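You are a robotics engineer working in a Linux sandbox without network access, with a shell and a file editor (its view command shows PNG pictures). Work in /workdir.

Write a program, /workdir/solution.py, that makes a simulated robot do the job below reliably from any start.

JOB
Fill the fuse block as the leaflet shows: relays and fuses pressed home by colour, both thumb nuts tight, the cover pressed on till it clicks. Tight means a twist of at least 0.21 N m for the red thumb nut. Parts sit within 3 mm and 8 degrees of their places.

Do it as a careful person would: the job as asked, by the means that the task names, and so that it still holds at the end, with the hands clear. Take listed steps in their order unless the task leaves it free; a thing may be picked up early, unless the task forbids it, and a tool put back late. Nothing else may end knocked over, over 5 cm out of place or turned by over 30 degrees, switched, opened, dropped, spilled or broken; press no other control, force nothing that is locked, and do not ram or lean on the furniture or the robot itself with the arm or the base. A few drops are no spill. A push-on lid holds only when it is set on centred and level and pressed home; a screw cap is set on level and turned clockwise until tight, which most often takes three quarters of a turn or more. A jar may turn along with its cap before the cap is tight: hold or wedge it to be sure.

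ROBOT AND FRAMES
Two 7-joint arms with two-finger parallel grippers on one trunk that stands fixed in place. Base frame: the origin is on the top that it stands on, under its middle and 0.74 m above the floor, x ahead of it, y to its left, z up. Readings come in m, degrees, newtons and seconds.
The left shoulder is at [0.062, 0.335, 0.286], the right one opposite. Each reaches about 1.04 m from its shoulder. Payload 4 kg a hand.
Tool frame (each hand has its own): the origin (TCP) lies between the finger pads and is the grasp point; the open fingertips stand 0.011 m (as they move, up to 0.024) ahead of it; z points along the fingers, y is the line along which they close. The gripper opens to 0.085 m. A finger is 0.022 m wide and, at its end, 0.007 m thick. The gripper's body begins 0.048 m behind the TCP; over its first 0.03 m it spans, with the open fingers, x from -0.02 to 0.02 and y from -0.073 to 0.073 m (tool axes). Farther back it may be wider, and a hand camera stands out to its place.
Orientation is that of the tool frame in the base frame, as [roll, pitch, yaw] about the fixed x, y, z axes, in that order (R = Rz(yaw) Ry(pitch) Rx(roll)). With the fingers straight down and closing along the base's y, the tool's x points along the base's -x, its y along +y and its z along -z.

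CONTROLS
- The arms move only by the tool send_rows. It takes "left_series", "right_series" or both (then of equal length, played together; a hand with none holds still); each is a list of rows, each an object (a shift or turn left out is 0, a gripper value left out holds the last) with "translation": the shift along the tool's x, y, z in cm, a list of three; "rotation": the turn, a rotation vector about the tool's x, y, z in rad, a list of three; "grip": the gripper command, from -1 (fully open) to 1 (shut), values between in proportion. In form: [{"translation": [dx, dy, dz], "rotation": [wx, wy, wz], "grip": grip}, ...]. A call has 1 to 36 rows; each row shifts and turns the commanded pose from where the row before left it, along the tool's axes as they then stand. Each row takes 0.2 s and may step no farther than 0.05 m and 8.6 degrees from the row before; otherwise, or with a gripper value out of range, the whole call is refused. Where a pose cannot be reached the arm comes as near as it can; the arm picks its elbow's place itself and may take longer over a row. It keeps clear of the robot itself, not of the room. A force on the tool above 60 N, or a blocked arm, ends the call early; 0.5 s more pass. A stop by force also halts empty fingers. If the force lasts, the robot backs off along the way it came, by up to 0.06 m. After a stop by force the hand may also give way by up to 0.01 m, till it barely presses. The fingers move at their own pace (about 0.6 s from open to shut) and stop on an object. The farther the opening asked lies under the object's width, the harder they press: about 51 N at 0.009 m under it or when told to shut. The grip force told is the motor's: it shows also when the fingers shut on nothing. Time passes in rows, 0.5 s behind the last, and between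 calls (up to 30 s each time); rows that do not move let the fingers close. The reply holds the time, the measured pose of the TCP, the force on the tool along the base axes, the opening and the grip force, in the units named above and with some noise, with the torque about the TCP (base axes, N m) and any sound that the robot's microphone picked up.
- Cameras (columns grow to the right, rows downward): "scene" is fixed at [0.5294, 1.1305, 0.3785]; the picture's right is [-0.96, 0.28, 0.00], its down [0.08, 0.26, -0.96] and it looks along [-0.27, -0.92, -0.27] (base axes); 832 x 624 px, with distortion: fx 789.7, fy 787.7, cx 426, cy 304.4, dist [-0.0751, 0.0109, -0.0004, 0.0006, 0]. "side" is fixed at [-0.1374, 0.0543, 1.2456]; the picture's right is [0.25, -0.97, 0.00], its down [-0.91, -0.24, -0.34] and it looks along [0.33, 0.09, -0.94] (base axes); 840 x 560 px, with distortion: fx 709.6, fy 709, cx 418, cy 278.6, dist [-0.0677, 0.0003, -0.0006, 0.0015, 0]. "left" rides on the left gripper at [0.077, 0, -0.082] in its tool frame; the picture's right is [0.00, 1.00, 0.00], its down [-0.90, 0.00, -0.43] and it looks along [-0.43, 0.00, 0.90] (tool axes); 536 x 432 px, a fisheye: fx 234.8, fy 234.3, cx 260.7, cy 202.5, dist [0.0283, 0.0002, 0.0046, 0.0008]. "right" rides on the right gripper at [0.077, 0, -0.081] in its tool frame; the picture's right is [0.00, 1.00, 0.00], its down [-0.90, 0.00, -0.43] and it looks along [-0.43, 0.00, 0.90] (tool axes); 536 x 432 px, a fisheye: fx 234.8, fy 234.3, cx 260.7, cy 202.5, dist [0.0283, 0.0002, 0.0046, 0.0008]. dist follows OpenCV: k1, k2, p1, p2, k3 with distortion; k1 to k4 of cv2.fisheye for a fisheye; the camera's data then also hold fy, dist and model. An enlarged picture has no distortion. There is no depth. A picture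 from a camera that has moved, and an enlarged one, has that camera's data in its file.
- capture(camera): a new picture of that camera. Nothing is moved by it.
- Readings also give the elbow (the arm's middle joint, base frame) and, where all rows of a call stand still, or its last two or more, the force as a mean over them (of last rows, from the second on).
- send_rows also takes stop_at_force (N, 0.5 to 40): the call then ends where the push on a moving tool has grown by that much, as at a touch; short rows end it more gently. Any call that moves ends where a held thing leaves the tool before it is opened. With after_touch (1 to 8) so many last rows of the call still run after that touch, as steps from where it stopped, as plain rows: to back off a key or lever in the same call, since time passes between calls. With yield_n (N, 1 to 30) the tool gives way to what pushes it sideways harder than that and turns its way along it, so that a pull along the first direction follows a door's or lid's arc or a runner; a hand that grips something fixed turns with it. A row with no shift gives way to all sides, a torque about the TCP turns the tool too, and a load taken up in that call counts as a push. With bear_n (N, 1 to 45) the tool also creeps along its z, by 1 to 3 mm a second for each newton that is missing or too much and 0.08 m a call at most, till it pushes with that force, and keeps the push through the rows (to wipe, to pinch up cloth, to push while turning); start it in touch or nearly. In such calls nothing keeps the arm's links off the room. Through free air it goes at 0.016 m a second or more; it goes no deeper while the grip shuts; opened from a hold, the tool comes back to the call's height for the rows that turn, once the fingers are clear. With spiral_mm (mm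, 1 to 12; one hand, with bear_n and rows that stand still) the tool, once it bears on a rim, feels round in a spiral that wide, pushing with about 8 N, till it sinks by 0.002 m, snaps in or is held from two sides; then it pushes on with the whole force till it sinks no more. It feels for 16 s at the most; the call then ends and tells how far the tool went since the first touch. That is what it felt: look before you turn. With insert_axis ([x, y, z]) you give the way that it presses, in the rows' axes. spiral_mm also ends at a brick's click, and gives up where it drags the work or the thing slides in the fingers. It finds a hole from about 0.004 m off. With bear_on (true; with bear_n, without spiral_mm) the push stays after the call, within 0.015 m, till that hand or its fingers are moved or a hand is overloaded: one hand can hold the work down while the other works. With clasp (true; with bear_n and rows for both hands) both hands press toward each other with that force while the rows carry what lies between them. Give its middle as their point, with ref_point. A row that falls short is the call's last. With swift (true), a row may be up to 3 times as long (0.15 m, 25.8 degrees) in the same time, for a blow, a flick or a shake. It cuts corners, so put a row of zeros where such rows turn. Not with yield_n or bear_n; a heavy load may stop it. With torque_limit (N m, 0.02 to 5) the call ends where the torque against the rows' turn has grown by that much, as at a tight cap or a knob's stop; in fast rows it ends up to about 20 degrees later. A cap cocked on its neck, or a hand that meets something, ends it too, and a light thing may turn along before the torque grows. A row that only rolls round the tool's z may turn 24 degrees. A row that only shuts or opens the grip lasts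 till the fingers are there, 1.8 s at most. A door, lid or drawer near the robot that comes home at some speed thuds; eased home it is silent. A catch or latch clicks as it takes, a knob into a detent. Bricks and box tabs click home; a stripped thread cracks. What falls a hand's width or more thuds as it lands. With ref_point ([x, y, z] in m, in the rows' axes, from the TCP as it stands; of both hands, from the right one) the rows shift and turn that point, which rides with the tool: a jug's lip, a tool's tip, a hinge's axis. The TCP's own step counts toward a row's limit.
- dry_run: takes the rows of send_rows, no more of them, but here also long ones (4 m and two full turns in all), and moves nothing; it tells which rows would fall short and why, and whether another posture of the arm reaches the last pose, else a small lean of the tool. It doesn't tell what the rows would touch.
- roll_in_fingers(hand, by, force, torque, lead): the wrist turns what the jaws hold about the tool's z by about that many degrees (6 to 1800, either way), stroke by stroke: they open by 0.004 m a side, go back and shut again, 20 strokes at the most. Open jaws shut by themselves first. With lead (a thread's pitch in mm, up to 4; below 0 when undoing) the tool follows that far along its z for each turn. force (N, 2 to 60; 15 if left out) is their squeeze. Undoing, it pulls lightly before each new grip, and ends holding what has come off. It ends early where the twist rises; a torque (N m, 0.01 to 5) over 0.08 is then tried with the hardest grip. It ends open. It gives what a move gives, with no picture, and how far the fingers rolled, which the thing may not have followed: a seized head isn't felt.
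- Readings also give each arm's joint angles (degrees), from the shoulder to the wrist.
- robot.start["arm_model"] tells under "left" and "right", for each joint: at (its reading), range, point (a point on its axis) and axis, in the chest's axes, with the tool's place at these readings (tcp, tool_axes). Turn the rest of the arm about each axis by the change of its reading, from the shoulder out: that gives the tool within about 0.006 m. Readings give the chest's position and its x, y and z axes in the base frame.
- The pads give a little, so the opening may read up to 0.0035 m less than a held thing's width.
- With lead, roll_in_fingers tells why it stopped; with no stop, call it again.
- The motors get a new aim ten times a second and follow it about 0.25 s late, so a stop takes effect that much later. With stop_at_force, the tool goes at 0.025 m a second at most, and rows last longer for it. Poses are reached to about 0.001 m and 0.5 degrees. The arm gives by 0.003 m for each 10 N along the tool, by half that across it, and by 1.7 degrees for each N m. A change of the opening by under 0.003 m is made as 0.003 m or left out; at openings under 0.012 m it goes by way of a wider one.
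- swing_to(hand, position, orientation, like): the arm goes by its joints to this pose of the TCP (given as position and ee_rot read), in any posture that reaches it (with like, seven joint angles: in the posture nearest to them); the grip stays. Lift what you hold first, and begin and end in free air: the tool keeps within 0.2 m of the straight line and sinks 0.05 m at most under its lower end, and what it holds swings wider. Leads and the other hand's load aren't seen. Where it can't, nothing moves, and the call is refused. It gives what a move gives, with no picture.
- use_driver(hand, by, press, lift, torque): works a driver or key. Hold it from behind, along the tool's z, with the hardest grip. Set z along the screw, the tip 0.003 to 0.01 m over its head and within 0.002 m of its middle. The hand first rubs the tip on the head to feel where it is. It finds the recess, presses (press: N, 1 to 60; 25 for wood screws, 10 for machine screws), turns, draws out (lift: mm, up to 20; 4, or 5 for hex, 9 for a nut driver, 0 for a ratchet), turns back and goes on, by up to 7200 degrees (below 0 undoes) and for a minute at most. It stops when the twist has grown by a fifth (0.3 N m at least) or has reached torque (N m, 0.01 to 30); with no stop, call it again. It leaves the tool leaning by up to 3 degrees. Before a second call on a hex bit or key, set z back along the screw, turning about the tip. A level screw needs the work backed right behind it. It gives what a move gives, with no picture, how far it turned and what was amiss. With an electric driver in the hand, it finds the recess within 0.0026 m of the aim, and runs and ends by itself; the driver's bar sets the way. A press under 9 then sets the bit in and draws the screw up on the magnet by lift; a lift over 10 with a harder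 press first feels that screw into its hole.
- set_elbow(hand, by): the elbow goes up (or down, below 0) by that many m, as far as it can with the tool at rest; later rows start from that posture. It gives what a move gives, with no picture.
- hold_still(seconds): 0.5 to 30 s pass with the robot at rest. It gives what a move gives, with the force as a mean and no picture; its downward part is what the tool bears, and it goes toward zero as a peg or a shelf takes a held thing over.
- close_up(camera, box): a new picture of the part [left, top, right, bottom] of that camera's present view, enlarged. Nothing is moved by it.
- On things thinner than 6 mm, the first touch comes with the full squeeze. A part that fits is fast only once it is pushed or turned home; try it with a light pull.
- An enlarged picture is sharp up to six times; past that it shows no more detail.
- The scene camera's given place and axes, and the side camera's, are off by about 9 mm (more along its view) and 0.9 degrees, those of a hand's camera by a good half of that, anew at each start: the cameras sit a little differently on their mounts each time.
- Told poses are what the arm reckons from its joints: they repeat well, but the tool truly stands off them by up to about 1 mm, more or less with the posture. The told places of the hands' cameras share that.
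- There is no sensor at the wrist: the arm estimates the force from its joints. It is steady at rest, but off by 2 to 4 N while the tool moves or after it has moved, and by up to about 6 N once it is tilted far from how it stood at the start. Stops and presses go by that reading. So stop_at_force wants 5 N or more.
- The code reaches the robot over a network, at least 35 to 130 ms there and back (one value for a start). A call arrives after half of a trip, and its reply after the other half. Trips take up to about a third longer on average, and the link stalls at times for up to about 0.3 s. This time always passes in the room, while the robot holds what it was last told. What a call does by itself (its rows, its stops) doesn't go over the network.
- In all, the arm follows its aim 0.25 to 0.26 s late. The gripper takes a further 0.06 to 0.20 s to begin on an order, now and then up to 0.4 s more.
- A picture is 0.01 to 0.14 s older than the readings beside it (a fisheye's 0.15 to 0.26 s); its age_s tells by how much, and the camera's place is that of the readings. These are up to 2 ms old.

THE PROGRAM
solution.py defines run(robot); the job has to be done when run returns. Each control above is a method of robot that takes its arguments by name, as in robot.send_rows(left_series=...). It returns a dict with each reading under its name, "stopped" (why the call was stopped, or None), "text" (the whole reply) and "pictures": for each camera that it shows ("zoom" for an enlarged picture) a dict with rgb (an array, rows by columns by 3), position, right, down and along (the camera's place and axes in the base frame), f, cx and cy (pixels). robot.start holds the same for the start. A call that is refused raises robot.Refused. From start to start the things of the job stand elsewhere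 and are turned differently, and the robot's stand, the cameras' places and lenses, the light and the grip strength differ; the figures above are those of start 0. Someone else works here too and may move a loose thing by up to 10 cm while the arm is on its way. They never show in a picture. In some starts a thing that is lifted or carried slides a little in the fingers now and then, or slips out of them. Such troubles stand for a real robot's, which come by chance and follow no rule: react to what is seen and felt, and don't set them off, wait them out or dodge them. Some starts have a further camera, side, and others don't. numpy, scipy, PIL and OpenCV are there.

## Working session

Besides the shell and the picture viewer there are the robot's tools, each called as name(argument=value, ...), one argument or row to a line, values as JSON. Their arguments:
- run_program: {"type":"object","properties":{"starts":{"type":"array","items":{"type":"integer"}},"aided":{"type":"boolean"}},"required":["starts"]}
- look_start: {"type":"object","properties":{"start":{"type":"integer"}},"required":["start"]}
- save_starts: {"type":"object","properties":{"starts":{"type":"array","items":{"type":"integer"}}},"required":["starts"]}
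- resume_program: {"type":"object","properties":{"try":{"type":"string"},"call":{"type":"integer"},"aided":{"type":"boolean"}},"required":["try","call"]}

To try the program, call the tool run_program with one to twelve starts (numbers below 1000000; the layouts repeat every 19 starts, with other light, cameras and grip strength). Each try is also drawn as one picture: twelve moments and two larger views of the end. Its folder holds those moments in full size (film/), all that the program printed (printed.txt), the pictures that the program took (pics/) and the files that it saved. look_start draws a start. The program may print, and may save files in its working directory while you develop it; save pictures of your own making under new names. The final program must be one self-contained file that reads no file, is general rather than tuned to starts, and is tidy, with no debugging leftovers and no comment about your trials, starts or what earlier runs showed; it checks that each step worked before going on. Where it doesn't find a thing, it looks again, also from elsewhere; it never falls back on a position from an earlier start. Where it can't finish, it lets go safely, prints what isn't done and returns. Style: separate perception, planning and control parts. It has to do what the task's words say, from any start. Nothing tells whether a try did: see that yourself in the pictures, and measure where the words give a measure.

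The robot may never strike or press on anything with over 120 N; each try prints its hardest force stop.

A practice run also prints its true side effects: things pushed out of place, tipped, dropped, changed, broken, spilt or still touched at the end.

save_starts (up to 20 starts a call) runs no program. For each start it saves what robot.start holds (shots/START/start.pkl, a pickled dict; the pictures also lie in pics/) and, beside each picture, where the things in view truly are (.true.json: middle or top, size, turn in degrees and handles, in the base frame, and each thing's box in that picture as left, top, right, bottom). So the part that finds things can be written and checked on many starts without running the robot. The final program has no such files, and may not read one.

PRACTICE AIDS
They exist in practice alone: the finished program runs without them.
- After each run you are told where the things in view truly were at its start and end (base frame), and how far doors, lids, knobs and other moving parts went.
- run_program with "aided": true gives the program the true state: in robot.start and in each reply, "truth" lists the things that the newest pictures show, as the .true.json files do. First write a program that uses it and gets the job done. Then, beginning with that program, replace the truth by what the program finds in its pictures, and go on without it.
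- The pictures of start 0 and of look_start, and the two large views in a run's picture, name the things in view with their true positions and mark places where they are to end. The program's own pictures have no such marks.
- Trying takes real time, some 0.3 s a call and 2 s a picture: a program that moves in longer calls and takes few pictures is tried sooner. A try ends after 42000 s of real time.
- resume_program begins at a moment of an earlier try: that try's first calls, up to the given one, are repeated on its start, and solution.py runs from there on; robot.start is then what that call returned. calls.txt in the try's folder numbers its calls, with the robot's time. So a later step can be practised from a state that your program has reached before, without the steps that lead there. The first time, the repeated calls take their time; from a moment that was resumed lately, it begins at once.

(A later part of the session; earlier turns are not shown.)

```bash
cd /workdir && cat src/40_kin.py src/42_route.py src/60_control.py
```

```text
# ======================================================================================
# Planning: the arms' postures
# ======================================================================================

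class Chain:
    """One arm as a chain of seven joint axes. Joint angles are in degrees."""
    JOINT_GIVE = np.array([1, 1, 1, 1, 2, 2, 2]) * 0.053    # degrees for each N m
    TOOL_GIVE = np.array([0.17, 0.17, 0.35]) * MM           # for each N, along the tool's axes

    def __init__(self, model, chest):
        self.at = np.array(model['at'])
        self.low, self.high = np.array(model['range']).T
        self.points = carry(chest, model['point'])
        self.axes = unit(np.array(model['axis']) @ chest[:3, :3].T)
        tool_axes = Rotation.from_matrix(np.array(model['tool_axes']).T).as_matrix()
        self.tool = chest @ frame(model['tcp'], tool_axes)
        self.crosses = [np.cross(np.eye(3), axis) for axis in self.axes]
        self.stretched, points, axes = self.forward(np.zeros(7))
        self.signs = np.sign(axes[range(7), [2, 1, 2, 1, 2, 1, 2]])
        self.shoulder = np.r_[points[0, :2], points[1, 2]]
        self.links = np.diff([*points[1::2, 2], self.stretched[2, 3]])

    def forward(self, joints):
        """The tool's pose, and a point and the axis of each joint."""
        axes_now, origin = np.eye(3), np.zeros(3)
        points, axes = np.empty((7, 3)), np.empty((7, 3))
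        for i, angle in enumerate(np.radians(joints - self.at)):
            cross = self.crosses[i]
            points[i], axes[i] = axes_now @ self.points[i] + origin, axes_now @ self.axes[i]
            axes_now = axes_now @ (np.eye(3) + np.sin(angle) * cross
                                   + (1 - np.cos(angle)) * cross @ cross)
            origin = points[i] - axes_now @ self.points[i]
        return frame(origin, axes_now) @ self.tool, points, axes

    def rough_postures(self, pose, swivel):
        """The postures of an arm without side offsets, for a given third joint angle."""
        upper, fore, hand = self.links
        wrist = pose[:3, 3] - pose[:3, 2] * hand - self.shoulder
        bend = (wrist @ wrist - upper ** 2 - fore ** 2) / (2 * upper * fore)
        if abs(bend) > 1:
            return []
        elbow = np.arccos(bend)
        a, b, c = carry(turn('z', swivel), [fore * np.sin(elbow), 0, upper + fore * bend])
        if abs(wrist[2]) > np.hypot(a, c):
            return []
        lift = np.arccos(wrist[2] / np.hypot(a, c)) - np.arctan2(a, c)
        pan = np.arctan2(wrist[1], wrist[0]) - np.arctan2(b, a * np.cos(lift) + c * np.sin(lift))
        pan, lift, elbow = np.degrees([pan, lift, elbow])
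        forearm = turn('z', pan) @ turn('y', lift) @ turn('z', swivel) @ turn('y', elbow)
        rest = forearm[:3, :3].T @ pose[:3, :3] @ self.stretched[:3, :3].T
        roll, pitch, spin = np.degrees([np.arctan2(rest[1, 2], rest[0, 2]),
                                        np.arccos(np.clip(rest[2, 2], -1, 1)),
                                        np.arctan2(rest[2, 1], -rest[2, 0])])
        return [(np.array([pan, lift, swivel, elbow, *wrist_joints]) * self.signs + 180) % 360 - 180
                for wrist_joints in ((roll, pitch, spin), (roll + 180, -pitch, spin + 180))]

    def polish(self, joints, pose):
        """The nearby posture that reaches the pose exactly, or None."""
        for _ in range(6):
            now, points, axes = self.forward(joints)
            error = np.r_[pose[:3, 3] - now[:3, 3], now[:3, :3] @ rotation_of(invert(now) @ pose)]
            if np.abs(error).max() < 3e-4:
                return joints
            jacobian = np.vstack([np.cross(axes, now[:3, 3] - points).T, axes.T])
            joints = joints + np.degrees(
                jacobian.T @ np.linalg.solve(jacobian @ jacobian.T + 1e-5 * np.eye(6), error))
        return None

    def strain(self, joints):
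        """How awkward a posture is: near a joint's end or a singularity, twisted or far across."""
        room = np.minimum(joints - self.low, self.high - joints)
        if room.min() < 3:
            return np.inf
        return (np.sum(np.maximum(0, 16 - room) ** 2) / 20 + abs(joints[2]) / 12
                + max(0, 25 - abs(joints[5])) / 5 + max(0, 30 - joints[3]) / 5
                + 4 * (joints[5] < 0) + max(0, joints[0] - 60) / 6)

    def posture(self, pose):
        """The easiest posture for a tool pose and its strain; (None, inf) out of reach."""
        found = []
        for swivels in ((0,), (-20, 20, -40, 40, -60, 60)):
            found += [q for swivel in swivels for q in self.rough_postures(pose, swivel)]
            found.sort(key=self.strain)
            if not found or self.strain(found[0]) < 2:
                break
        joints = self.polish(found[0], pose) if found else None
        if joints is None or self.strain(joints) == np.inf:
            return None, np.inf
        return joints, self.strain(joints)

    def sag(self, joints, force):
        """How a force on the fingertips moves the tool, as a motion in the base frame."""
        tool, points, axes = self.forward(joints)
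        torques = np.cross(axes, carry(tool, [0, 0, 0.03]) - points) @ force
        bent = self.forward(joints + self.JOINT_GIVE * torques)[0]
        return bent @ frame(self.TOOL_GIVE * (force @ tool[:3, :3])) @ invert(tool)

    def spine(self, joints):
        """Points along the arm from its shoulder to its gripper."""
        tool, points, _ = self.forward(joints)
        corners = [*points[1::2], carry(tool, [0, 0, -0.14])]
        return np.vstack([np.linspace(a, b, 9) for a, b in zip(corners, corners[1:])])
# ======================================================================================
# Planning: room to move, routes and places to look from
# ======================================================================================

def room(moving, bodies, enough=0.03):
    """The least distance from some bodies to others, but no more than enough."""
    least = enough
    for pair in itertools.product(moving, bodies):
        (first, first_pose), (second, second_pose) = pair
        apart = np.linalg.norm(carry(first_pose, first.middle) - carry(second_pose, second.middle))
        if apart > first.radius + second.radius + least:
            continue
        for (shape, pose), (other, other_pose) in (pair, pair[::-1]):
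            points = carry(invert(other_pose) @ pose, shape.skeleton)
            near = np.all((points > other.bounds[0] - least) & (points < other.bounds[1] + least), 1)
            if near.any():
                least = min(least, other.distances(points[near]).min())
    return least


def lowest(bodies):
    return min(carry(pose, shape.corners)[:, 2].min() for shape, pose in bodies)


def tipped(heading, lean):
    """The turn that tips fingers which point down towards a heading."""
    return turn('z', heading) @ turn('y', -lean) @ turn('z', -heading)


@dataclass
class Stance:
    """A tool pose with the posture that one arm takes for it."""
    arm: 'Arm'
    pose: np.ndarray
    joints: np.ndarray
    strain: float

    @property
    def travel(self):
        return np.abs(self.joints - self.arm.joints).max()


def stance(arm, pose):
    joints, strain = arm.chain.posture(pose)
    return None if joints is None else Stance(arm, pose, joints, strain)


def arms_apart(first, first_joints, second, second_joints):
    """The least distance between the middle lines of two arms, up to their wrists."""
    a, b = first.chain.spine(first_joints), second.chain.spine(second_joints)
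    return np.linalg.norm(a[:, None] - b, axis=2).min()


class Router:
    """Finds ways for one arm between the things, and places from which it sees them."""
    MARGIN = 22 * MM

    def __init__(self, scene):
        self.scene = scene

    def room_at(self, arm, pose, joints, heed_partner=True):
        bodies, partner = self.scene.bodies(), arm.partner
        least = lowest(arm.bodies(pose))
        if heed_partner:
            bodies = bodies + partner.bodies(partner.pose)
            least = min(least, arms_apart(arm, joints, partner, partner.joints) - 0.1)
        return min(least, room(arm.bodies(pose), bodies))

    def routes(self, goal, detours):
        """The free ones among the first so many ways to a goal, as lists of stances to swing through."""
        arm = goal.arm
        ends = Stance(arm, arm.pose, arm.joints, 0), goal
        rooms = [self.room_at(arm, end.pose, end.joints) for end in ends]

        def is_free(joints):
            pose = arm.chain.forward(joints)[0]
            margins = [least - 0.3 * abs(least) + 0.05 * gap_between(pose, end.pose)[0] for least, end in zip(rooms, ends)]
            return self.room_at(arm, pose, joints) >= min(self.MARGIN, *margins)

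        for detour in itertools.islice(self.detours(*ends), detours if rooms[1] > 2 * MM else 0):
            pieces = list(itertools.pairwise([ends[0], *detour, goal]))
            if all(detour) and all(is_free(joints) for a, b in pieces for joints in steps(a.joints, b.joints, 3)):
                yield [leg for a, b in pieces for leg in self.legs(a, b)]

    @staticmethod
    def detours(start, goal):
        """Lists of stances to go by, from none to far-fetched ones; None stands for one out of reach."""
        arm, chance = goal.arm, np.random.default_rng(0)

        def raised(pose, height):
            return stance(arm, shift(z=max(height - pose[2, 3], 0.03)) @ pose)

        yield []
        for height in (0.22, 0.34):
            yield [raised(between(start.pose, goal.pose, 0.5), height)]
            yield [raised(start.pose, height)]
            yield [raised(goal.pose, height)]
            yield [raised(start.pose, height), raised(goal.pose, height)]
        while True:
            spot = chance.uniform([0.25, -0.1, 0.2], [0.55, 0.6, 0.5]) * [1, arm.outward, 1]
            aside = stance(arm, downward(spot, chance.uniform(-120, 120)))
            yield [aside]
            yield [stance(arm, backed(start.pose, 0.08)), aside, stance(arm, backed(goal.pose, 0.08))]

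    @staticmethod
    def legs(start, end):
        """Split a swing until the tool stays near the straight line in each piece."""
        chain = end.arm.chain
        joints = (start.joints + end.joints) / 2
        middle = Stance(end.arm, chain.forward(joints)[0], joints, 0)
        ends = np.array([start.pose[:3, 3], end.pose[:3, 3]])
        if np.linalg.norm(middle.pose[:3, 3] - ends.mean(0)) < 0.12 and middle.pose[2, 3] > ends[:, 2].min() - 0.03:
            return [end]
        return Router.legs(start, middle) + Router.legs(middle, end)

    def viewpoints(self, arms, target, distance, cost=None):
        """Stances from which a camera sees the target from that far, the handiest first."""
        options = []
        for arm, yaw, lean, slant in itertools.product(arms, range(0, 360, 30), (0, 18, -18, 36), (20, 0)):
            away = target - arm.chain.shoulder
            pose = tipped(np.degrees(np.arctan2(away[1], away[0])), lean) @ downward((0, 0, 0), yaw)
            sight = (pose @ turn('y', -slant))[:3, 2]
            pose[:3, 3] = target - distance * sight - carry(pose, NOMINAL_MOUNT[:3, 3])
            option = stance(arm, pose)
            if option and option.strain < 9:
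                total = option.strain + option.travel / 40 + 8 * (1 + sight[2]) + (cost(pose, sight) if cost else 0)
                options.append((total, len(options), option))
        for _, _, option in sorted(options):
            eye = carry(option.pose, NOMINAL_MOUNT[:3, 3])
            if (lowest(option.arm.bodies(option.pose)) > 0.09
                    and self.room_at(option.arm, option.pose, option.joints, False) >= self.MARGIN
                    and not hidden(target[None] + 0.02 * UP, eye, self.scene.fixtures).any()):
                yield option


def steps(start, end, stride):
    """Evenly spaced postures after start, up to end."""
    return np.linspace(start, end, int(np.abs(end - start).max() // stride) + 2)[1:]
# ======================================================================================
# Control: one arm with its gripper and camera
# ======================================================================================

class Link:
    """The robot and its newest readings."""

    def __init__(self, robot):
        self.robot = robot
        self.reading = robot.start
        self.clicks = 0     # how many snaps and clicks have been heard
        self.busy = None    # the arm that moved last

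    def act(self, control, **arguments):
        try:
            self.reading = getattr(self.robot, control)(**arguments)
        except self.robot.Refused as refusal:
            raise Refusal(f'{control} was refused: {refusal}') from None
        self.clicks += bool(re.search(r'heard:.*(snap|click)', self.reading['text']))
        return self.reading


class Arm:
    """One arm. It keeps track of the pose that it was last told, from which rows count."""
    WIDE_OPEN = 0.085

    def __init__(self, link, side):
        start = link.robot.start
        chest = frame(start['chest position'], np.array(start['chest axes']).T)
        self.link, self.side, self.partner = link, side, None
        self.outward = 1 if side == 'left' else -1
        self.chain = Chain(start['arm_model'][side], chest)
        self.home = stance(self, downward([0.3, 0.66 * self.outward, 0.36], 30 * self.outward))
        self.aim = self.pose
        self.mount, self.gains = NOMINAL_MOUNT, np.ones(3)
        self.block = None       # the block's pose as this arm reckons it
        self.load = None        # the part in the fingers, with its pose in the tool's frame
        self.load_width = 0.0

    def read(self, name):
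        return self.link.reading[f'{self.side}_{name}']

    @property
    def pose(self):
        axes = Rotation.from_euler('xyz', self.read('ee_rot'), degrees=True).as_matrix()
        return frame(self.read('position'), axes)

    @property
    def joints(self):
        return np.array(self.read('joint angles'))

    @property
    def opening(self):
        return self.read('opening')

    @property
    def holding(self):
        return self.load is not None and self.opening > 2 * MM

    @property
    def load_grip(self):
        return Grip(invert(self.load.pose), self.load_width)

    @property
    def load_in_place(self):
        return replace(self.load, pose=self.pose @ self.load.pose)

    def bodies(self, pose):
        """The hand and what it holds, with the tool at a pose."""
        held = [(self.load.kind.shape, pose @ self.load.pose)] if self.load else []
        return [(hand_shape(self.opening), pose), *held]

    def rows_for(self, poses):
        moves = [invert(a) @ b for a, b in zip([self.aim] + poses, poses)]
        return [{'translation': (move[:3, 3] * 100).tolist(),
                 'rotation': rotation_of(move).tolist()} for move in moves]

    def send(self, poses, opening=None, **options):
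        """Aim the tool at the poses in turn; returns why it was stopped, or None."""
        rows = self.rows_for(poses)
        if opening is not None:
            rows[0]['grip'] = float(np.clip(1 - 2 * opening / self.WIDE_OPEN, -1, 1))
        self.link.busy = self
        stopped = self.link.act('send_rows', **{f'{self.side}_series': rows}, **options)['stopped']
        self.aim = self.pose if stopped else poses[-1]
        return stopped

    def follow(self, poses, **options):
        """Move the tool through the poses, as far as it gets; returns why it was stopped, or None."""
        for first in range(0, len(poses), 36):
            if stopped := self.send(poses[first:first + 36], **options):
                return stopped
            distance, angle = gap_between(self.aim, self.pose)
            if distance > 4 * MM or angle > 2:
                self.relax()
        return None

    def relax(self):
        """Aim at where the tool is, which ends any push."""
        self.swing(Stance(self, self.pose, self.joints, 0))

    def slide(self, goal, stride=0.04, rest=0, **options):
        """Go straight to a pose that has to be reached."""
        stopped = self.follow(straight(self.aim, goal, stride) + [goal] * rest, **options)
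        if stopped or self.aim is not goal and gap_between(self.aim, goal)[0] > MM:
            raise Setback(f'the {self.side} hand did not get through: {stopped or "it fell short"}')

    def withdraw(self, direction, distance):
        """Draw the hand back, slowly at first, and come to rest."""
        clear, back = (frame(length * direction) @ self.aim for length in (15 * MM, max(distance, 20 * MM)))
        self.follow(straight(self.aim, clear, 6 * MM) + straight(clear, back, 0.02) + [back] * 2)

    @contextlib.contextmanager
    def reaching_in(self, way_out):
        """Whatever happens meanwhile, the hand comes back afterwards in a direction."""
        start = self.aim
        try:
            yield
        finally:
            self.withdraw(way_out, (start - self.aim)[:3, 3] @ way_out)

    def bear(self, force, seconds, **options):
        """Creep straight down until something bears a light force, and leave off again."""
        self.send([self.aim] * round(seconds / 0.2), bear_n=force, insert_axis=(-self.aim[2, :3]).tolist(), **options)
        self.relax()

    def press(self, forces):
        """Push straight down with each force in turn, until something clicks or the tool swerves.

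        The arm gives sideways as well as upwards, so it aims against both. Returns how far the
        tool has sunk since the first push.
        """
        start, joints, clicks, heights = self.aim, self.joints, self.link.clicks, []
        for force in forces:
            aim = self.chain.sag(joints, -force * UP) @ shift(z=(self.pose - start)[2, 3]) @ start
            self.send(straight(self.aim, aim, 4 * MM) + [aim] * 2)
            heights.append(self.pose[2, 3])
            note('   press', force, ((self.pose - start)[:3, 3] / MM).round(1), self.read('force'))
            if self.link.clicks > clicks or np.linalg.norm((self.pose - start)[:2, 3]) > 2.5 * MM:
                break
        self.relax()
        return heights[0] - heights[-1]

    def roll(self, degrees, torque, lead):
        """Turn what is between the jaws, stroke by stroke; tells whether the twist rose to the torque."""
        reply = self.link.act('roll_in_fingers', hand=self.side, by=degrees, force=15, torque=torque, lead=lead)
        self.relax()
        return 'rose to the torque' in reply['text']

    def grip(self, opening):
        self.send([self.aim], opening)

    def settle(self):
        """Stand still until a picture no longer lags behind the readings."""
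        self.follow([self.aim] * 2)

    def swing(self, goal):
        self.link.busy = self
        angles = Rotation.from_matrix(goal.pose[:3, :3]).as_euler('xyz', degrees=True)
        stopped = self.link.act('swing_to', hand=self.side, position=goal.pose[:3, 3].tolist(),
                                orientation=angles.tolist(), like=goal.joints.tolist())['stopped']
        self.aim = self.pose if stopped else goal.pose
        if stopped:
            raise Setback(f'the {self.side} arm was stopped: {stopped}')

    def view_of(self, picture):
        view = View(picture, self.pose, self.mount, self.opening, self.gains)
        view.hands.append((hand_shape(self.partner.opening), self.partner.pose))
        return view

    def wide_view(self):
        return self.view_of(self.link.robot.capture(camera=self.side)['pictures'][self.side])

    def close_view(self, target, width):
        """An enlarged picture, about that wide at the target."""
        whole = self.view_of(self.link.robot.start['pictures'][self.side])
        half = max(whole.focal[0] * np.arctan(width / 2 / np.linalg.norm(target - whole.eye)), 24)
        middle = np.clip(whole.project(target), half, whole.size - 1 - half)
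        window = np.r_[middle - half, middle + half].round().astype(int).tolist()
        return self.view_of(self.link.robot.close_up(camera=self.side, box=window)['pictures']['zoom'])
```

```bash
cd /workdir && cat src/00_head.py src/10_frames.py src/20_things.py src/22_hand.py
```

```text
"""Fill the fuse block as its leaflet shows, with two arms and their hand cameras.

The parts of the program, in order: frames, the shapes of the things, perception,
planning, control and the job. Lengths are in metres (in millimetres where they are
multiplied by MM), angles in degrees and poses are 4 x 4 matrices in the base frame.
"""
import contextlib
import functools
import itertools
import re
import warnings
from collections import Counter
from dataclasses import dataclass, field, replace

import cv2
import numpy as np
from scipy.optimize import least_squares
from scipy.spatial import cKDTree
from scipy.spatial.transform import Rotation

warnings.filterwarnings('ignore', 'Gimbal lock')    # either set of angles gives the same pose

MM = 1e-3
UP = np.array([0.0, 0.0, 1.0])


class Setback(Exception):
    """A step did not work out; it can be tried again after a new look."""


class Refusal(Setback):
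    """The robot would not do a call, and nothing has moved."""
# ======================================================================================
# Frames
# ======================================================================================

def frame(position=(0, 0, 0), axes=np.eye(3)):
    pose = np.eye(4)
    pose[:3, :3], pose[:3, 3] = axes, position
    return pose


def shift(x=0.0, y=0.0, z=0.0):
    return frame((x, y, z))


def turn(axis, degrees):
    i, j = {'x': (1, 2), 'y': (2, 0), 'z': (0, 1)}[axis]
    c, s = np.cos(np.radians(degrees)), np.sin(np.radians(degrees))
    pose = np.eye(4)
    pose[i, i], pose[i, j], pose[j, i], pose[j, j] = c, -s, s, c
    return pose


def twist(motion):
    """The pose for a shift (first three numbers) and a rotation vector in radians."""
    return frame(motion[:3], cv2.Rodrigues(np.array(motion[3:], float))[0])


def invert(pose):
    return frame(-pose[:3, 3] @ pose[:3, :3], pose[:3, :3].T)


def carry(pose, points):
    return np.asarray(points) @ pose[:3, :3].T + pose[:3, 3]


def rotation_of(pose):
    return Rotation.from_matrix(pose[:3, :3]).as_rotvec()


def heading_of(pose):
    return np.degrees(np.arctan2(pose[1, 0], pose[0, 0]))


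def gap_between(a, b):
    """Distance and angle between two poses."""
    step = invert(a) @ b
    return np.linalg.norm(step[:3, 3]), np.degrees(np.linalg.norm(rotation_of(step)))


def between(a, b, share):
    step = invert(a) @ b
    return a @ twist(np.r_[step[:3, 3], rotation_of(step)] * share)


def straight(a, b, stride=0.04, swivel=8.0):
    """Poses on the straight way from a to b, the last being b."""
    distance, angle = gap_between(a, b)
    count = int(max(1, np.ceil(distance / stride), np.ceil(angle / swivel)))
    return [between(a, b, (i + 1) / count) for i in range(count)]


def unit(vectors):
    return vectors / np.maximum(np.linalg.norm(vectors, axis=-1, keepdims=True), 1e-12)


def downward(position, yaw, lean=0.0):
    """A tool pose with the fingers down and the camera on the side that yaw points to.

    A positive lean tips the fingers towards the camera's side.
    """
    return frame(position) @ turn('z', yaw) @ turn('x', 180) @ turn('y', lean)
# ======================================================================================
# The shapes of the things
# ======================================================================================

class Solid:
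    """A convex outline in the x-y plane, drawn out along z and then placed. Sizes in mm.

    Its role is 'body' (in the thing's colour), 'metal' or 'mark' (only seen, no bulk).
    """

    def __init__(self, outline, low, high, role='body', rounding=0.0, place=np.eye(4)):
        self.role, self.rounding = role, rounding * MM
        self.round = len(outline) > 8
        self.rings = [carry(place, np.c_[outline, np.full(len(outline), z)] * MM)
                      for z in (low, high)]
        self.axis = place[:3, 2]
        self.sides = unit(np.cross(np.roll(self.rings[0], -1, 0) - self.rings[0], self.axis))
        normals = np.vstack([self.sides, -self.axis, self.axis])
        anchors = np.vstack([self.rings[0], self.rings[0][0], self.rings[1][0]])
        self.planes = np.c_[normals, -(normals * anchors).sum(1)]

    def edges(self):
        """Each edge's ends, the normals of its two faces and whether it shows as a crease."""
        bottom, top = self.rings
        for i, side in enumerate(self.sides):
            following = (i + 1) % len(self.sides)
            if self.role == 'mark':
                yield top[i], top[following], self.axis, self.axis, True
                continue
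            yield top[i], top[following], side, self.axis, True
            yield bottom[i], bottom[following], side, -self.axis, True
            yield bottom[i], top[i], side, self.sides[i - 1], not self.round


def box(width, depth, low, high, x=0.0, y=0.0, **more):
    corners = np.array([[-1, -1], [1, -1], [1, 1], [-1, 1]])
    return Solid(corners * [width / 2, depth / 2] + [x, y], low, high, **more)


def disc(diameter, low, high, x=0.0, y=0.0, **more):
    angles = np.arange(24) * np.pi / 12
    return Solid(np.c_[np.cos(angles), np.sin(angles)] * diameter / 2 + [x, y], low, high, **more)


def pin(width, length, x=0.0, y=0.0, heading=0):
    half, end = width / 2, width / 2 - 0.75
    outline = [(-half, 0.2), (-half, 1.4 - length), (-end, -length),
               (end, -length), (half, 1.4 - length), (half, 0.2)]
    place = shift(x * MM, y * MM) @ turn('z', heading) @ turn('x', 90)
    return Solid(outline, -0.35, 0.35, 'metal', place=place)


class Shape:
    """Some solids, with points along their edges that pictures can be matched against."""

    def __init__(self, solids, spacing=2.0):
        self.solids = solids
        bulk = [solid for solid in solids if solid.role != 'mark']
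        count = max(len(solid.planes) for solid in bulk)
        self.planes = np.array([np.resize(solid.planes, (count, 4)) for solid in bulk])
        self.is_body = np.array([solid.role == 'body' for solid in bulk])
        self.corners = np.vstack([ring for solid in bulk for ring in solid.rings])
        body = np.vstack([ring for solid in bulk if solid.role == 'body' for ring in solid.rings])
        self.body_corners, self.low, self.high = body, body.min(0), body.max(0)
        self.middle = (self.low + self.high) / 2
        self.radius = np.linalg.norm(self.corners - self.middle, axis=1).max()
        samples = []
        for solid in solids:
            owner = bulk.index(solid) if solid in bulk else -1
            for start, end, first, second, creased in solid.edges():
                length = np.linalg.norm(end - start)
                count = int(np.ceil(length / (spacing * MM)))
                inset = solid.rounding * (first + second) / (1 + first @ second)
                samples += [(start + (end - start) * (i + 0.5) / count, inset, (end - start) / length,
                             first, second, solid.rounding, length / count, creased, owner)
                            for i in range(count)]
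        (points, insets, self.tangents, self.firsts, self.seconds, self.roundings, self.lengths,
         self.creased, self.owners) = map(np.array, zip(*samples))
        self.cores = points - insets    # the centres of the edges' roundings
        self.skeleton = np.vstack([self.corners, points[self.owners >= 0]])
        self.bounds = self.corners.min(0), self.corners.max(0)

    def distances(self, points):
        """At least how far the points (in the shape's frame) are from it; inside is negative."""
        return (self.planes[..., :3] @ points.T + self.planes[..., 3:]).max(1).min(0)

    def crossings(self, points, eye, grown=0.0):
        """Where the line from each point (0) to the eye (1) enters and leaves each solid."""
        at_point = points @ self.planes[..., :3].transpose(0, 2, 1) + self.planes[:, None, :, 3] - grown
        change = (self.planes[..., :3] @ eye + self.planes[..., 3] - grown)[:, None] - at_point
        share = -at_point / np.where(np.abs(change) < 1e-12, 1e-12, change)
        return (np.where(change <= -1e-12, share, -np.inf).max(2),
                np.where(change > -1e-12, share, np.inf).min(2))


@dataclass(frozen=True, eq=False)
class Kind:
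    """A sort of part. Its frame lies in the middle of its body's underside, z up when fitted."""
    name: str
    shape: Shape
    colours: tuple
    rests: tuple        # the ways in which it can lie on a level top
    twins: tuple        # turns about z after which it fits just as well
    hold_depth: float   # how far below its top the fingertips go to fit it
    engage: float       # how far above its seat it first meets the block

    @property
    def size(self):
        return self.shape.high - self.shape.low

    def attitudes(self):
        """Its rests at all headings that look different, each standing on the level z = 0."""
        found = {}
        for rest, heading in itertools.product(self.rests, range(0, 360, 15)):
            pose = turn('z', heading) @ rest
            corners = carry(pose, self.shape.body_corners if rest is UPRIGHT else self.shape.corners)
            pose = frame([*-carry(pose, self.shape.middle)[:2], -corners[:, 2].min()]) @ pose
            looks = frozenset(map(tuple, np.round(carry(pose, self.shape.corners) / MM, 1) + 0.0))
            found.setdefault(looks, pose)
        return list(found.values())


def fuse_solids(width, depth, height, head, pitch, pin_width, pin_length):
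    return [box(width, depth, 0, height - head + 0.5, rounding=0.3),
            box(width + 0.95, depth + 0.9, height - head, height, rounding=0.3),
            pin(pin_width, pin_length, -pitch), pin(pin_width, pin_length, pitch)]


UPRIGHT, ON_PINS, HEAD_DOWN = np.eye(4), np.eye(4), turn('x', 180)    # upright, the pins are in the tray's slots
ON_FACE, ON_EDGE = turn('x', 90), turn('y', 90)
RELAY_PINS = ((0, 8, 0), (-8.4, 0, 90), (8.4, 0, 90), (0, -8.4, 90))
RELAY_STRIPE = (21.7, 3.8, 9.7)     # length, width and distance from the middle

RELAY = Kind('relay', Shape([box(28, 28, 0, 25, rounding=1.2),
                             box(*RELAY_STRIPE[:2], 24, 25.1, y=RELAY_STRIPE[2], role='mark'),
                             *(pin(6.3, 11, *place) for place in RELAY_PINS)]),
             ('black', 'grey', 'green'),
             (UPRIGHT, ON_PINS, HEAD_DOWN, *(ON_FACE @ turn('z', roll) for roll in (0, 90, 180, 270))),
             (0,), 15 * MM, 11 * MM)
MAXI = Kind('maxi fuse', Shape(fuse_solids(28.3, 8.0, 21.6, 2.5, 8.2, 8.0, 12.6)),
            ('orange', 'blue', 'green', 'red'), (UPRIGHT, ON_PINS, ON_FACE, ON_EDGE, HEAD_DOWN),
            (0, 180), 12 * MM, 12.6 * MM)
BLADE = Kind('blade fuse', Shape(fuse_solids(18.2, 4.2, 12.2, 1.9, 4.65, 5.2, 6.4), 1.5),
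             ('red', 'blue', 'beige', 'yellow', 'green'), (UPRIGHT, ON_PINS, ON_FACE, ON_EDGE, HEAD_DOWN),
             (0, 180), 7.5 * MM, 6.4 * MM)
MAIN = Kind('main fuse', Shape([box(28.8, 16.6, 0, 11.2, rounding=0.8),
                                box(68, 16.1, 5.2, 6.2, role='metal'),
                                *(disc(8.5, 5, 6.3, x, role='mark') for x in (-25.4, 25.4))]),
            ('teal',), (UPRIGHT, ON_FACE, HEAD_DOWN), (0, 180), 9 * MM, 18 * MM)
NUT = Kind('thumb nut', Shape([disc(27.8, 8, 18, rounding=0.6), disc(16, 0, 8.5),
                               disc(8.5, 17, 18.1, role='mark'),
                               disc(9.5, -1, 0.1, role='mark', place=HEAD_DOWN)]),
           ('red',), (UPRIGHT, HEAD_DOWN, ON_FACE, turn('x', 125)),
           tuple(range(0, 360, 30)), 9 * MM, 17 * MM)
COVER = Kind('cover', Shape([box(71, 13, 54, 76.5, rounding=1.5),
                             box(265, 150, 0, 54.8, role='metal')], 5),
             ('black',), (UPRIGHT,), (0, 180), 17 * MM, 8 * MM)
LOOSE_KINDS = (MAIN, NUT, RELAY, MAXI, BLADE)


@dataclass(frozen=True, eq=False)
class Seat:
    """A place on the block: what belongs there, and its pose in the block's frame."""
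    label: str
    kind: Kind
    colour: str
    pose: np.ndarray

    def __str__(self):
        return f'{self.colour} {self.kind.name} ({self.label})'


def seat_row(kind, fillings, first, pitch, y, z):
    return [Seat(label, kind, colour, shift((first + i * pitch) * MM, y * MM, z * MM))
            for i, (label, colour) in enumerate(fillings)]


# The block's frame lies on the bench under the middle relay socket, with x along the rows
# and y towards the connector. The seats are in the order of the leaflet's steps.
SEATS = (
    seat_row(MAIN, [('125 A', 'teal')], 81.4, 0, -82, 39)
    + seat_row(NUT, [('inner stud', 'red'), ('outer stud', 'red')], 56, 50.8, -82, 45.3)
    + seat_row(RELAY, [('MAIN', 'black'), ('FUEL', 'grey'), ('FAN', 'green'),
                       ('START', 'black'), ('SPARK', 'grey')], -96, 48, 0, 48)
    + seat_row(MAXI, [('40 A', 'orange'), ('60 A', 'blue'), ('30 A', 'green'), ('50 A', 'red')],
               -103, 39, -59, 49.5)
    + seat_row(BLADE, [('10 A', 'red'), ('15 A', 'blue'), ('5 A', 'beige'), ('20 A', 'yellow'),
                       ('15 A', 'blue'), ('30 A', 'green')], -109, 26, -96, 43.5)
    + seat_row(COVER, [('top', 'black')], 0, 0, -45.5, 26.2))

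# For each kind of socket: its size and where its slots are, in mm.
SOCKETS = {RELAY: ((32.8, 32.8), [place[:2] for place in RELAY_PINS]),
           MAXI: ((33.2, 14.9), [(-8.2, 0), (8.2, 0)]),
           BLADE: ((22.6, 12.3), [(-4.65, 0), (4.65, 0)])}
SLOTS = np.vstack([carry(seat.pose, np.c_[SOCKETS[seat.kind][1], [-0.77] * len(SOCKETS[seat.kind][1])] * MM)
                   for seat in SEATS if seat.kind in SOCKETS])


def block_solids():
    solids = [box(252.5, 140, 22, 34, y=-45.5), box(267, 151.2, 0, 22.5, y=-45.5),
              box(68, 24, 2, 20.5, y=42), box(22, 24, 0, 7, -101, 40.5), box(22, 24, 0, 7, 101, 40.5)]
    for seat in SEATS:
        x, y, z = seat.pose[:3, 3] / MM
        if seat.kind in SOCKETS:
            solids.append(box(*SOCKETS[seat.kind][0], 33, z, x, y))
        elif seat.kind is NUT:
            solids += [disc(18, 33, 44.3, x, y), disc(7.7, 43, 61, x, y)]
    return solids


BLOCK = Shape(block_solids(), 6)
STUDS = Shape([solid for solid in BLOCK.solids if solid.round])
TRAY_TOP = 18 * MM
TRAY_PLACES = [(kind, shift(*np.array([first + i * pitch, y, z]) * MM))
               for kind, count, first, pitch, y, z in ((RELAY, 5, -96, 48, 58, 18), (MAXI, 4, -100, 42, 0, 18),
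                                                       (BLADE, 6, -104, 29, -56, 18), (MAIN, 1, 84, 0, 8, 23))
               for i in range(count)]
TRAY = Shape([box(256.5, 168.5, 0, 18, rounding=1), disc(7, 17, 25, 74, -31), disc(7, 17, 25, 106, -61),
              box(10, 26, 17, 29, 59, 8), box(10, 26, 17, 29, 109, 8)], 6)


# The leaflet stands like a tent behind its front edge, which runs along x.
LEAFLET = Shape([Solid([(0, 0), (260, 0), (170, 245)], -220, 220,
                       place=frame(axes=np.array([[0, 0, 1], [1, 0, 0], [0, 1, 0]])))], 10)
TRUNK = Shape([disc(104, 0, 45), box(72, 72, 40, 90), box(200, 56, 86, 107, -25),
               disc(46, 0, 800, place=shift(z=0.1) @ turn('y', -12))], 8)
ARM_BASE = Shape([disc(106, 0, 345)], 10)
WALL = Shape([box(100, 2400, 0, 1000, x=50)], 200)     # it begins at its frame's origin


@dataclass(eq=False)
class Part:
    """A thing that has been seen, and how well its shape matched the pictures."""
    kind: Kind
    colour: str
    pose: np.ndarray
    quality: float = 0.0
    views: list = field(default_factory=list)   # the newest ones that show it at this pose

    @property
    def middle(self):
        return carry(self.pose, self.kind.shape.middle)

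    @property
    def body(self):
        return self.kind.shape, self.pose

    def __str__(self):
        return f'{self.colour} {self.kind.name}'
def tip_reach(opening):
    """How far the fingertips stand ahead of the tool's origin."""
    return np.sqrt(0.0571 ** 2 - (opening / 2 - 0.0049) ** 2) - 0.0325


def hand_shape(opening):
    return hand_shape_in_steps(round(opening / (0.5 * MM)))


@functools.cache
def hand_shape_in_steps(half_millimetres):
    """The gripper, its camera and the wrist in the tool's frame."""
    gap = half_millimetres / 4
    tip = tip_reach(2 * gap * MM) / MM
    solids = [box(40, 80, -95, -48), disc(84, -170, -80), disc(92, -355, -170),
              box(42, 46, -118, -76, 79), box(50, 92, -178, -132, 62), box(24, 50, -128, -78, -48)]
    for side in (turn('z', 0), turn('z', 180)):
        sideways = side @ frame(axes=np.array([[0, 0, 1], [1, 0, 0], [0, 1, 0]]))
        knuckle = [(gap, tip - 40), (12, -62), (45, -75), (min(gap + 55, 73), tip - 88), (gap + 28, tip - 40)]
        solids += [box(22, 7, tip - 37.5, tip, y=gap + 3.5, place=side),
                   box(15, 7, tip - 42, tip - 6, y=gap + 10, place=side),
                   Solid(knuckle, -19.5, 19.5, place=sideways)]
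    return Shape(solids, 4)
```

```bash
cd /workdir && cat src/74_fitting.py
```

```text
# ======================================================================================
# Control: putting parts into their seats
# ======================================================================================

NUT_TORQUE = 0.3    # N m; tight is 0.21
NUT_PITCH = 1.25    # mm
HOME = 3 * MM       # how far over its seat a part may seem to be when it is home
PUSHES = (12, 20, 27, 33, 39, 45, 51)   # N
FEELING_OFFSETS = [(0, 0), (1.7, 0), (-1.7, 0), (0, 1.7), (0, -1.7)]    # mm


class Fitter:
    """Sets the part in a hand into its seat, makes it fast and checks that it is."""

    def __init__(self, scene, planner, mover, handler):
        self.scene, self.planner, self.mover, self.handler = scene, planner, mover, handler

    def fit(self, arm, seat):
        misses = 0
        for _ in range(6):
            pose = self.hover(arm, seat)
            with arm.reaching_in(upward(arm.aim)):
                goal = self.line_up(arm, seat, pose)
                clicks = arm.link.clicks
                if goal is not None and (self.feel_in if seat.kind is BLADE else self.lower_in)(arm, goal):
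                    part = replace(arm.load, pose=goal)
                    fast = self.make_fast(arm, clicks)
                    arm.grip(arm.load_width + RELEASE)
                    arm.load = None
                    break
            misses += goal is not None
            if misses == 3:
                self.planner.tried.append(tool_for(arm, goal, 0))
                raise Setback(f'the {arm.load} does not go in')
            if seat.kind is not COVER:
                self.handler.inspect(arm)
        else:
            raise Setback(f'the {arm.load} does not stay put in the fingers')
        self.confirm(arm, seat, part, fast)

    def hover(self, arm, seat):
        """Carry the part over its seat; returns the pose on the block that it is to end in."""
        pose, _ = self.planner.seating(arm, seat, arm.load_grip)
        if pose is None:
            raise Setback(f'the {arm.side} arm cannot seat the {arm.load} as it is held')
        try:
            self.mover.go(stance(arm, tool_for(arm, arm.block @ pose, HOVER)))
        except Setback:
            self.planner.tried.append(tool_for(arm, arm.block @ pose, 0))
            raise
        check_hold(arm)
        return pose

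    @staticmethod
    def line_up(arm, seat, pose):
        """See the part and its seat in one view. Returns the pose to end in; None if the part has slid."""
        goal = arm.block @ pose
        arm.slide(tool_for(arm, goal, seat.kind.engage + 12 * MM), 0.02, rest=2)
        view, unmoved = measure_load(arm, [arm], 0.11)
        block = local_block(view, arm.block, goal[:3, 3])
        note('line_up', seat.label, arm.side, 'lean %.0f' % np.degrees(np.arccos(min(1, -arm.pose[2, 2]))), 'block', None if block is None else ((block - arm.block)[:3, 3] / MM).round(1))
        return first_of(block, arm.block) @ pose if unmoved else None

    @staticmethod
    def lower_in(arm, goal):
        """Lower a part into its seat, if need be feeling round for it. Tells whether it went in."""
        engage = arm.load.kind.engage
        arm.slide(tool_for(arm, goal, engage + 3 * MM), 4 * MM, rest=1, stop_at_force=TOUCH)
        for options in ({}, {'spiral_mm': 4}):
            arm.bear(10, 1.8, **options)
            check_hold(arm)
            note('lowered', ((arm.load_in_place.pose - goal)[:3, 3] / MM).round(1))
            if (arm.load_in_place.pose - goal)[2, 3] < engage - 2.5 * MM:
                return True
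        return False

    @staticmethod
    def feel_in(arm, goal):
        """Try a short-pinned fuse at and around its seat: the contacts yield to a push, the socket's top does not."""
        engage, clicks = arm.load.kind.engage, arm.link.clicks
        for offset in FEELING_OFFSETS:
            place = goal @ shift(*np.array(offset) * MM)
            arm.slide(tool_for(arm, place, engage + 3 * MM), 4 * MM, rest=1, stop_at_force=TOUCH)
            arm.follow([tool_for(arm, place, engage + 0.5 * MM)] * 2)
            sunk = arm.press((4, 12, 20))
            check_hold(arm)
            note('felt', offset, 'sunk %.1f' % (sunk / MM), ((arm.load_in_place.pose - goal)[:3, 3] / MM).round(1))
            if sunk > 0.9 * MM or arm.link.clicks > clicks:
                return True
            arm.follow([shift(z=4 * MM) @ arm.aim])
        return False

    @staticmethod
    def make_fast(arm, clicks):
        """Tighten a nut, or press a push fit home unless it has clicked by now. Tells whether it is fast."""
        if arm.load.kind is MAIN:
            return True
        if arm.load.kind is NUT:
            return any(arm.roll(1800, NUT_TORQUE, NUT_PITCH) for _ in range(6))
        if arm.link.clicks == clicks:
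            arm.press(PUSHES)
        return arm.link.clicks > clicks

    def confirm(self, arm, seat, part, fast):
        """Look whether a part that has been let go is home; a push fit that is not gets pressed on its top."""
        seen = self.look_at(arm, part)
        if seen is not None and seat.kind not in (MAIN, NUT) and (not fast or (seen - part.pose)[2, 3] > HOME):
            self.press_top(arm, replace(part, pose=seen))
            seen, fast = self.look_at(arm, part), True
        if seen is None:
            raise Setback(f'the {part} is not in its seat')
        if not fast or (seen - part.pose)[2, 3] > HOME:
            self.scene.loose.append(replace(part, pose=seen))
            raise Setback(f'the {part} is not home')
        self.scene.fitted[seat] = part

    def look_at(self, arm, part):
        """The pose in which a part stands in its seat, or None if it is not there."""
        shape, bodies, views = part.kind.shape, self.scene.bodies(), [close_look(arm, part, 0.08)]
        poses = [fit_pose(shape, shift(z=lift) @ part.pose, views, (0.5, 0.5, 2, 3, 3, 1), bodies)
                 for lift in np.arange(0, part.kind.engage, 2.5 * MM)]
        pose, quality = best_of(shape, poses, views, bodies)
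        note('look_at', part, 'off', ((pose - part.pose)[:3, 3] / MM).round(1), 'ang %.1f q %.2f' % (gap_between(pose, part.pose)[1], quality))
        return pose if quality > 0.5 else None

    @staticmethod
    def press_top(arm, part):
        """Press on a part's top with the tips of the shut fingers."""
        top = carry(part.pose, [0, 0, part.kind.shape.high[2]])
        lower_end = np.clip(-arm.aim[2, 0] / 0.1, -1, 1) * (PAD_WIDTH / 2 - 2 * MM)
        touching = frame(top, arm.aim[:3, :3]) @ shift(x=-lower_end, z=-tip_reach(0))
        arm.grip(0)
        with arm.reaching_in(upward(touching)):
            arm.slide(above(touching, 15 * MM), 0.02)
            arm.slide(above(touching, 2 * MM), 4 * MM, rest=1, stop_at_force=TOUCH)
            arm.follow([touching] * 2)
            arm.press((5, *PUSHES))
        arm.grip(part.kind.size[1] + 2 * RELEASE)
        arm.settle()


def tool_for(arm, goal, height):
    """The tool's pose with the part in the hand at some height over a goal."""
    return shift(z=height) @ goal @ invert(arm.load.pose)
```

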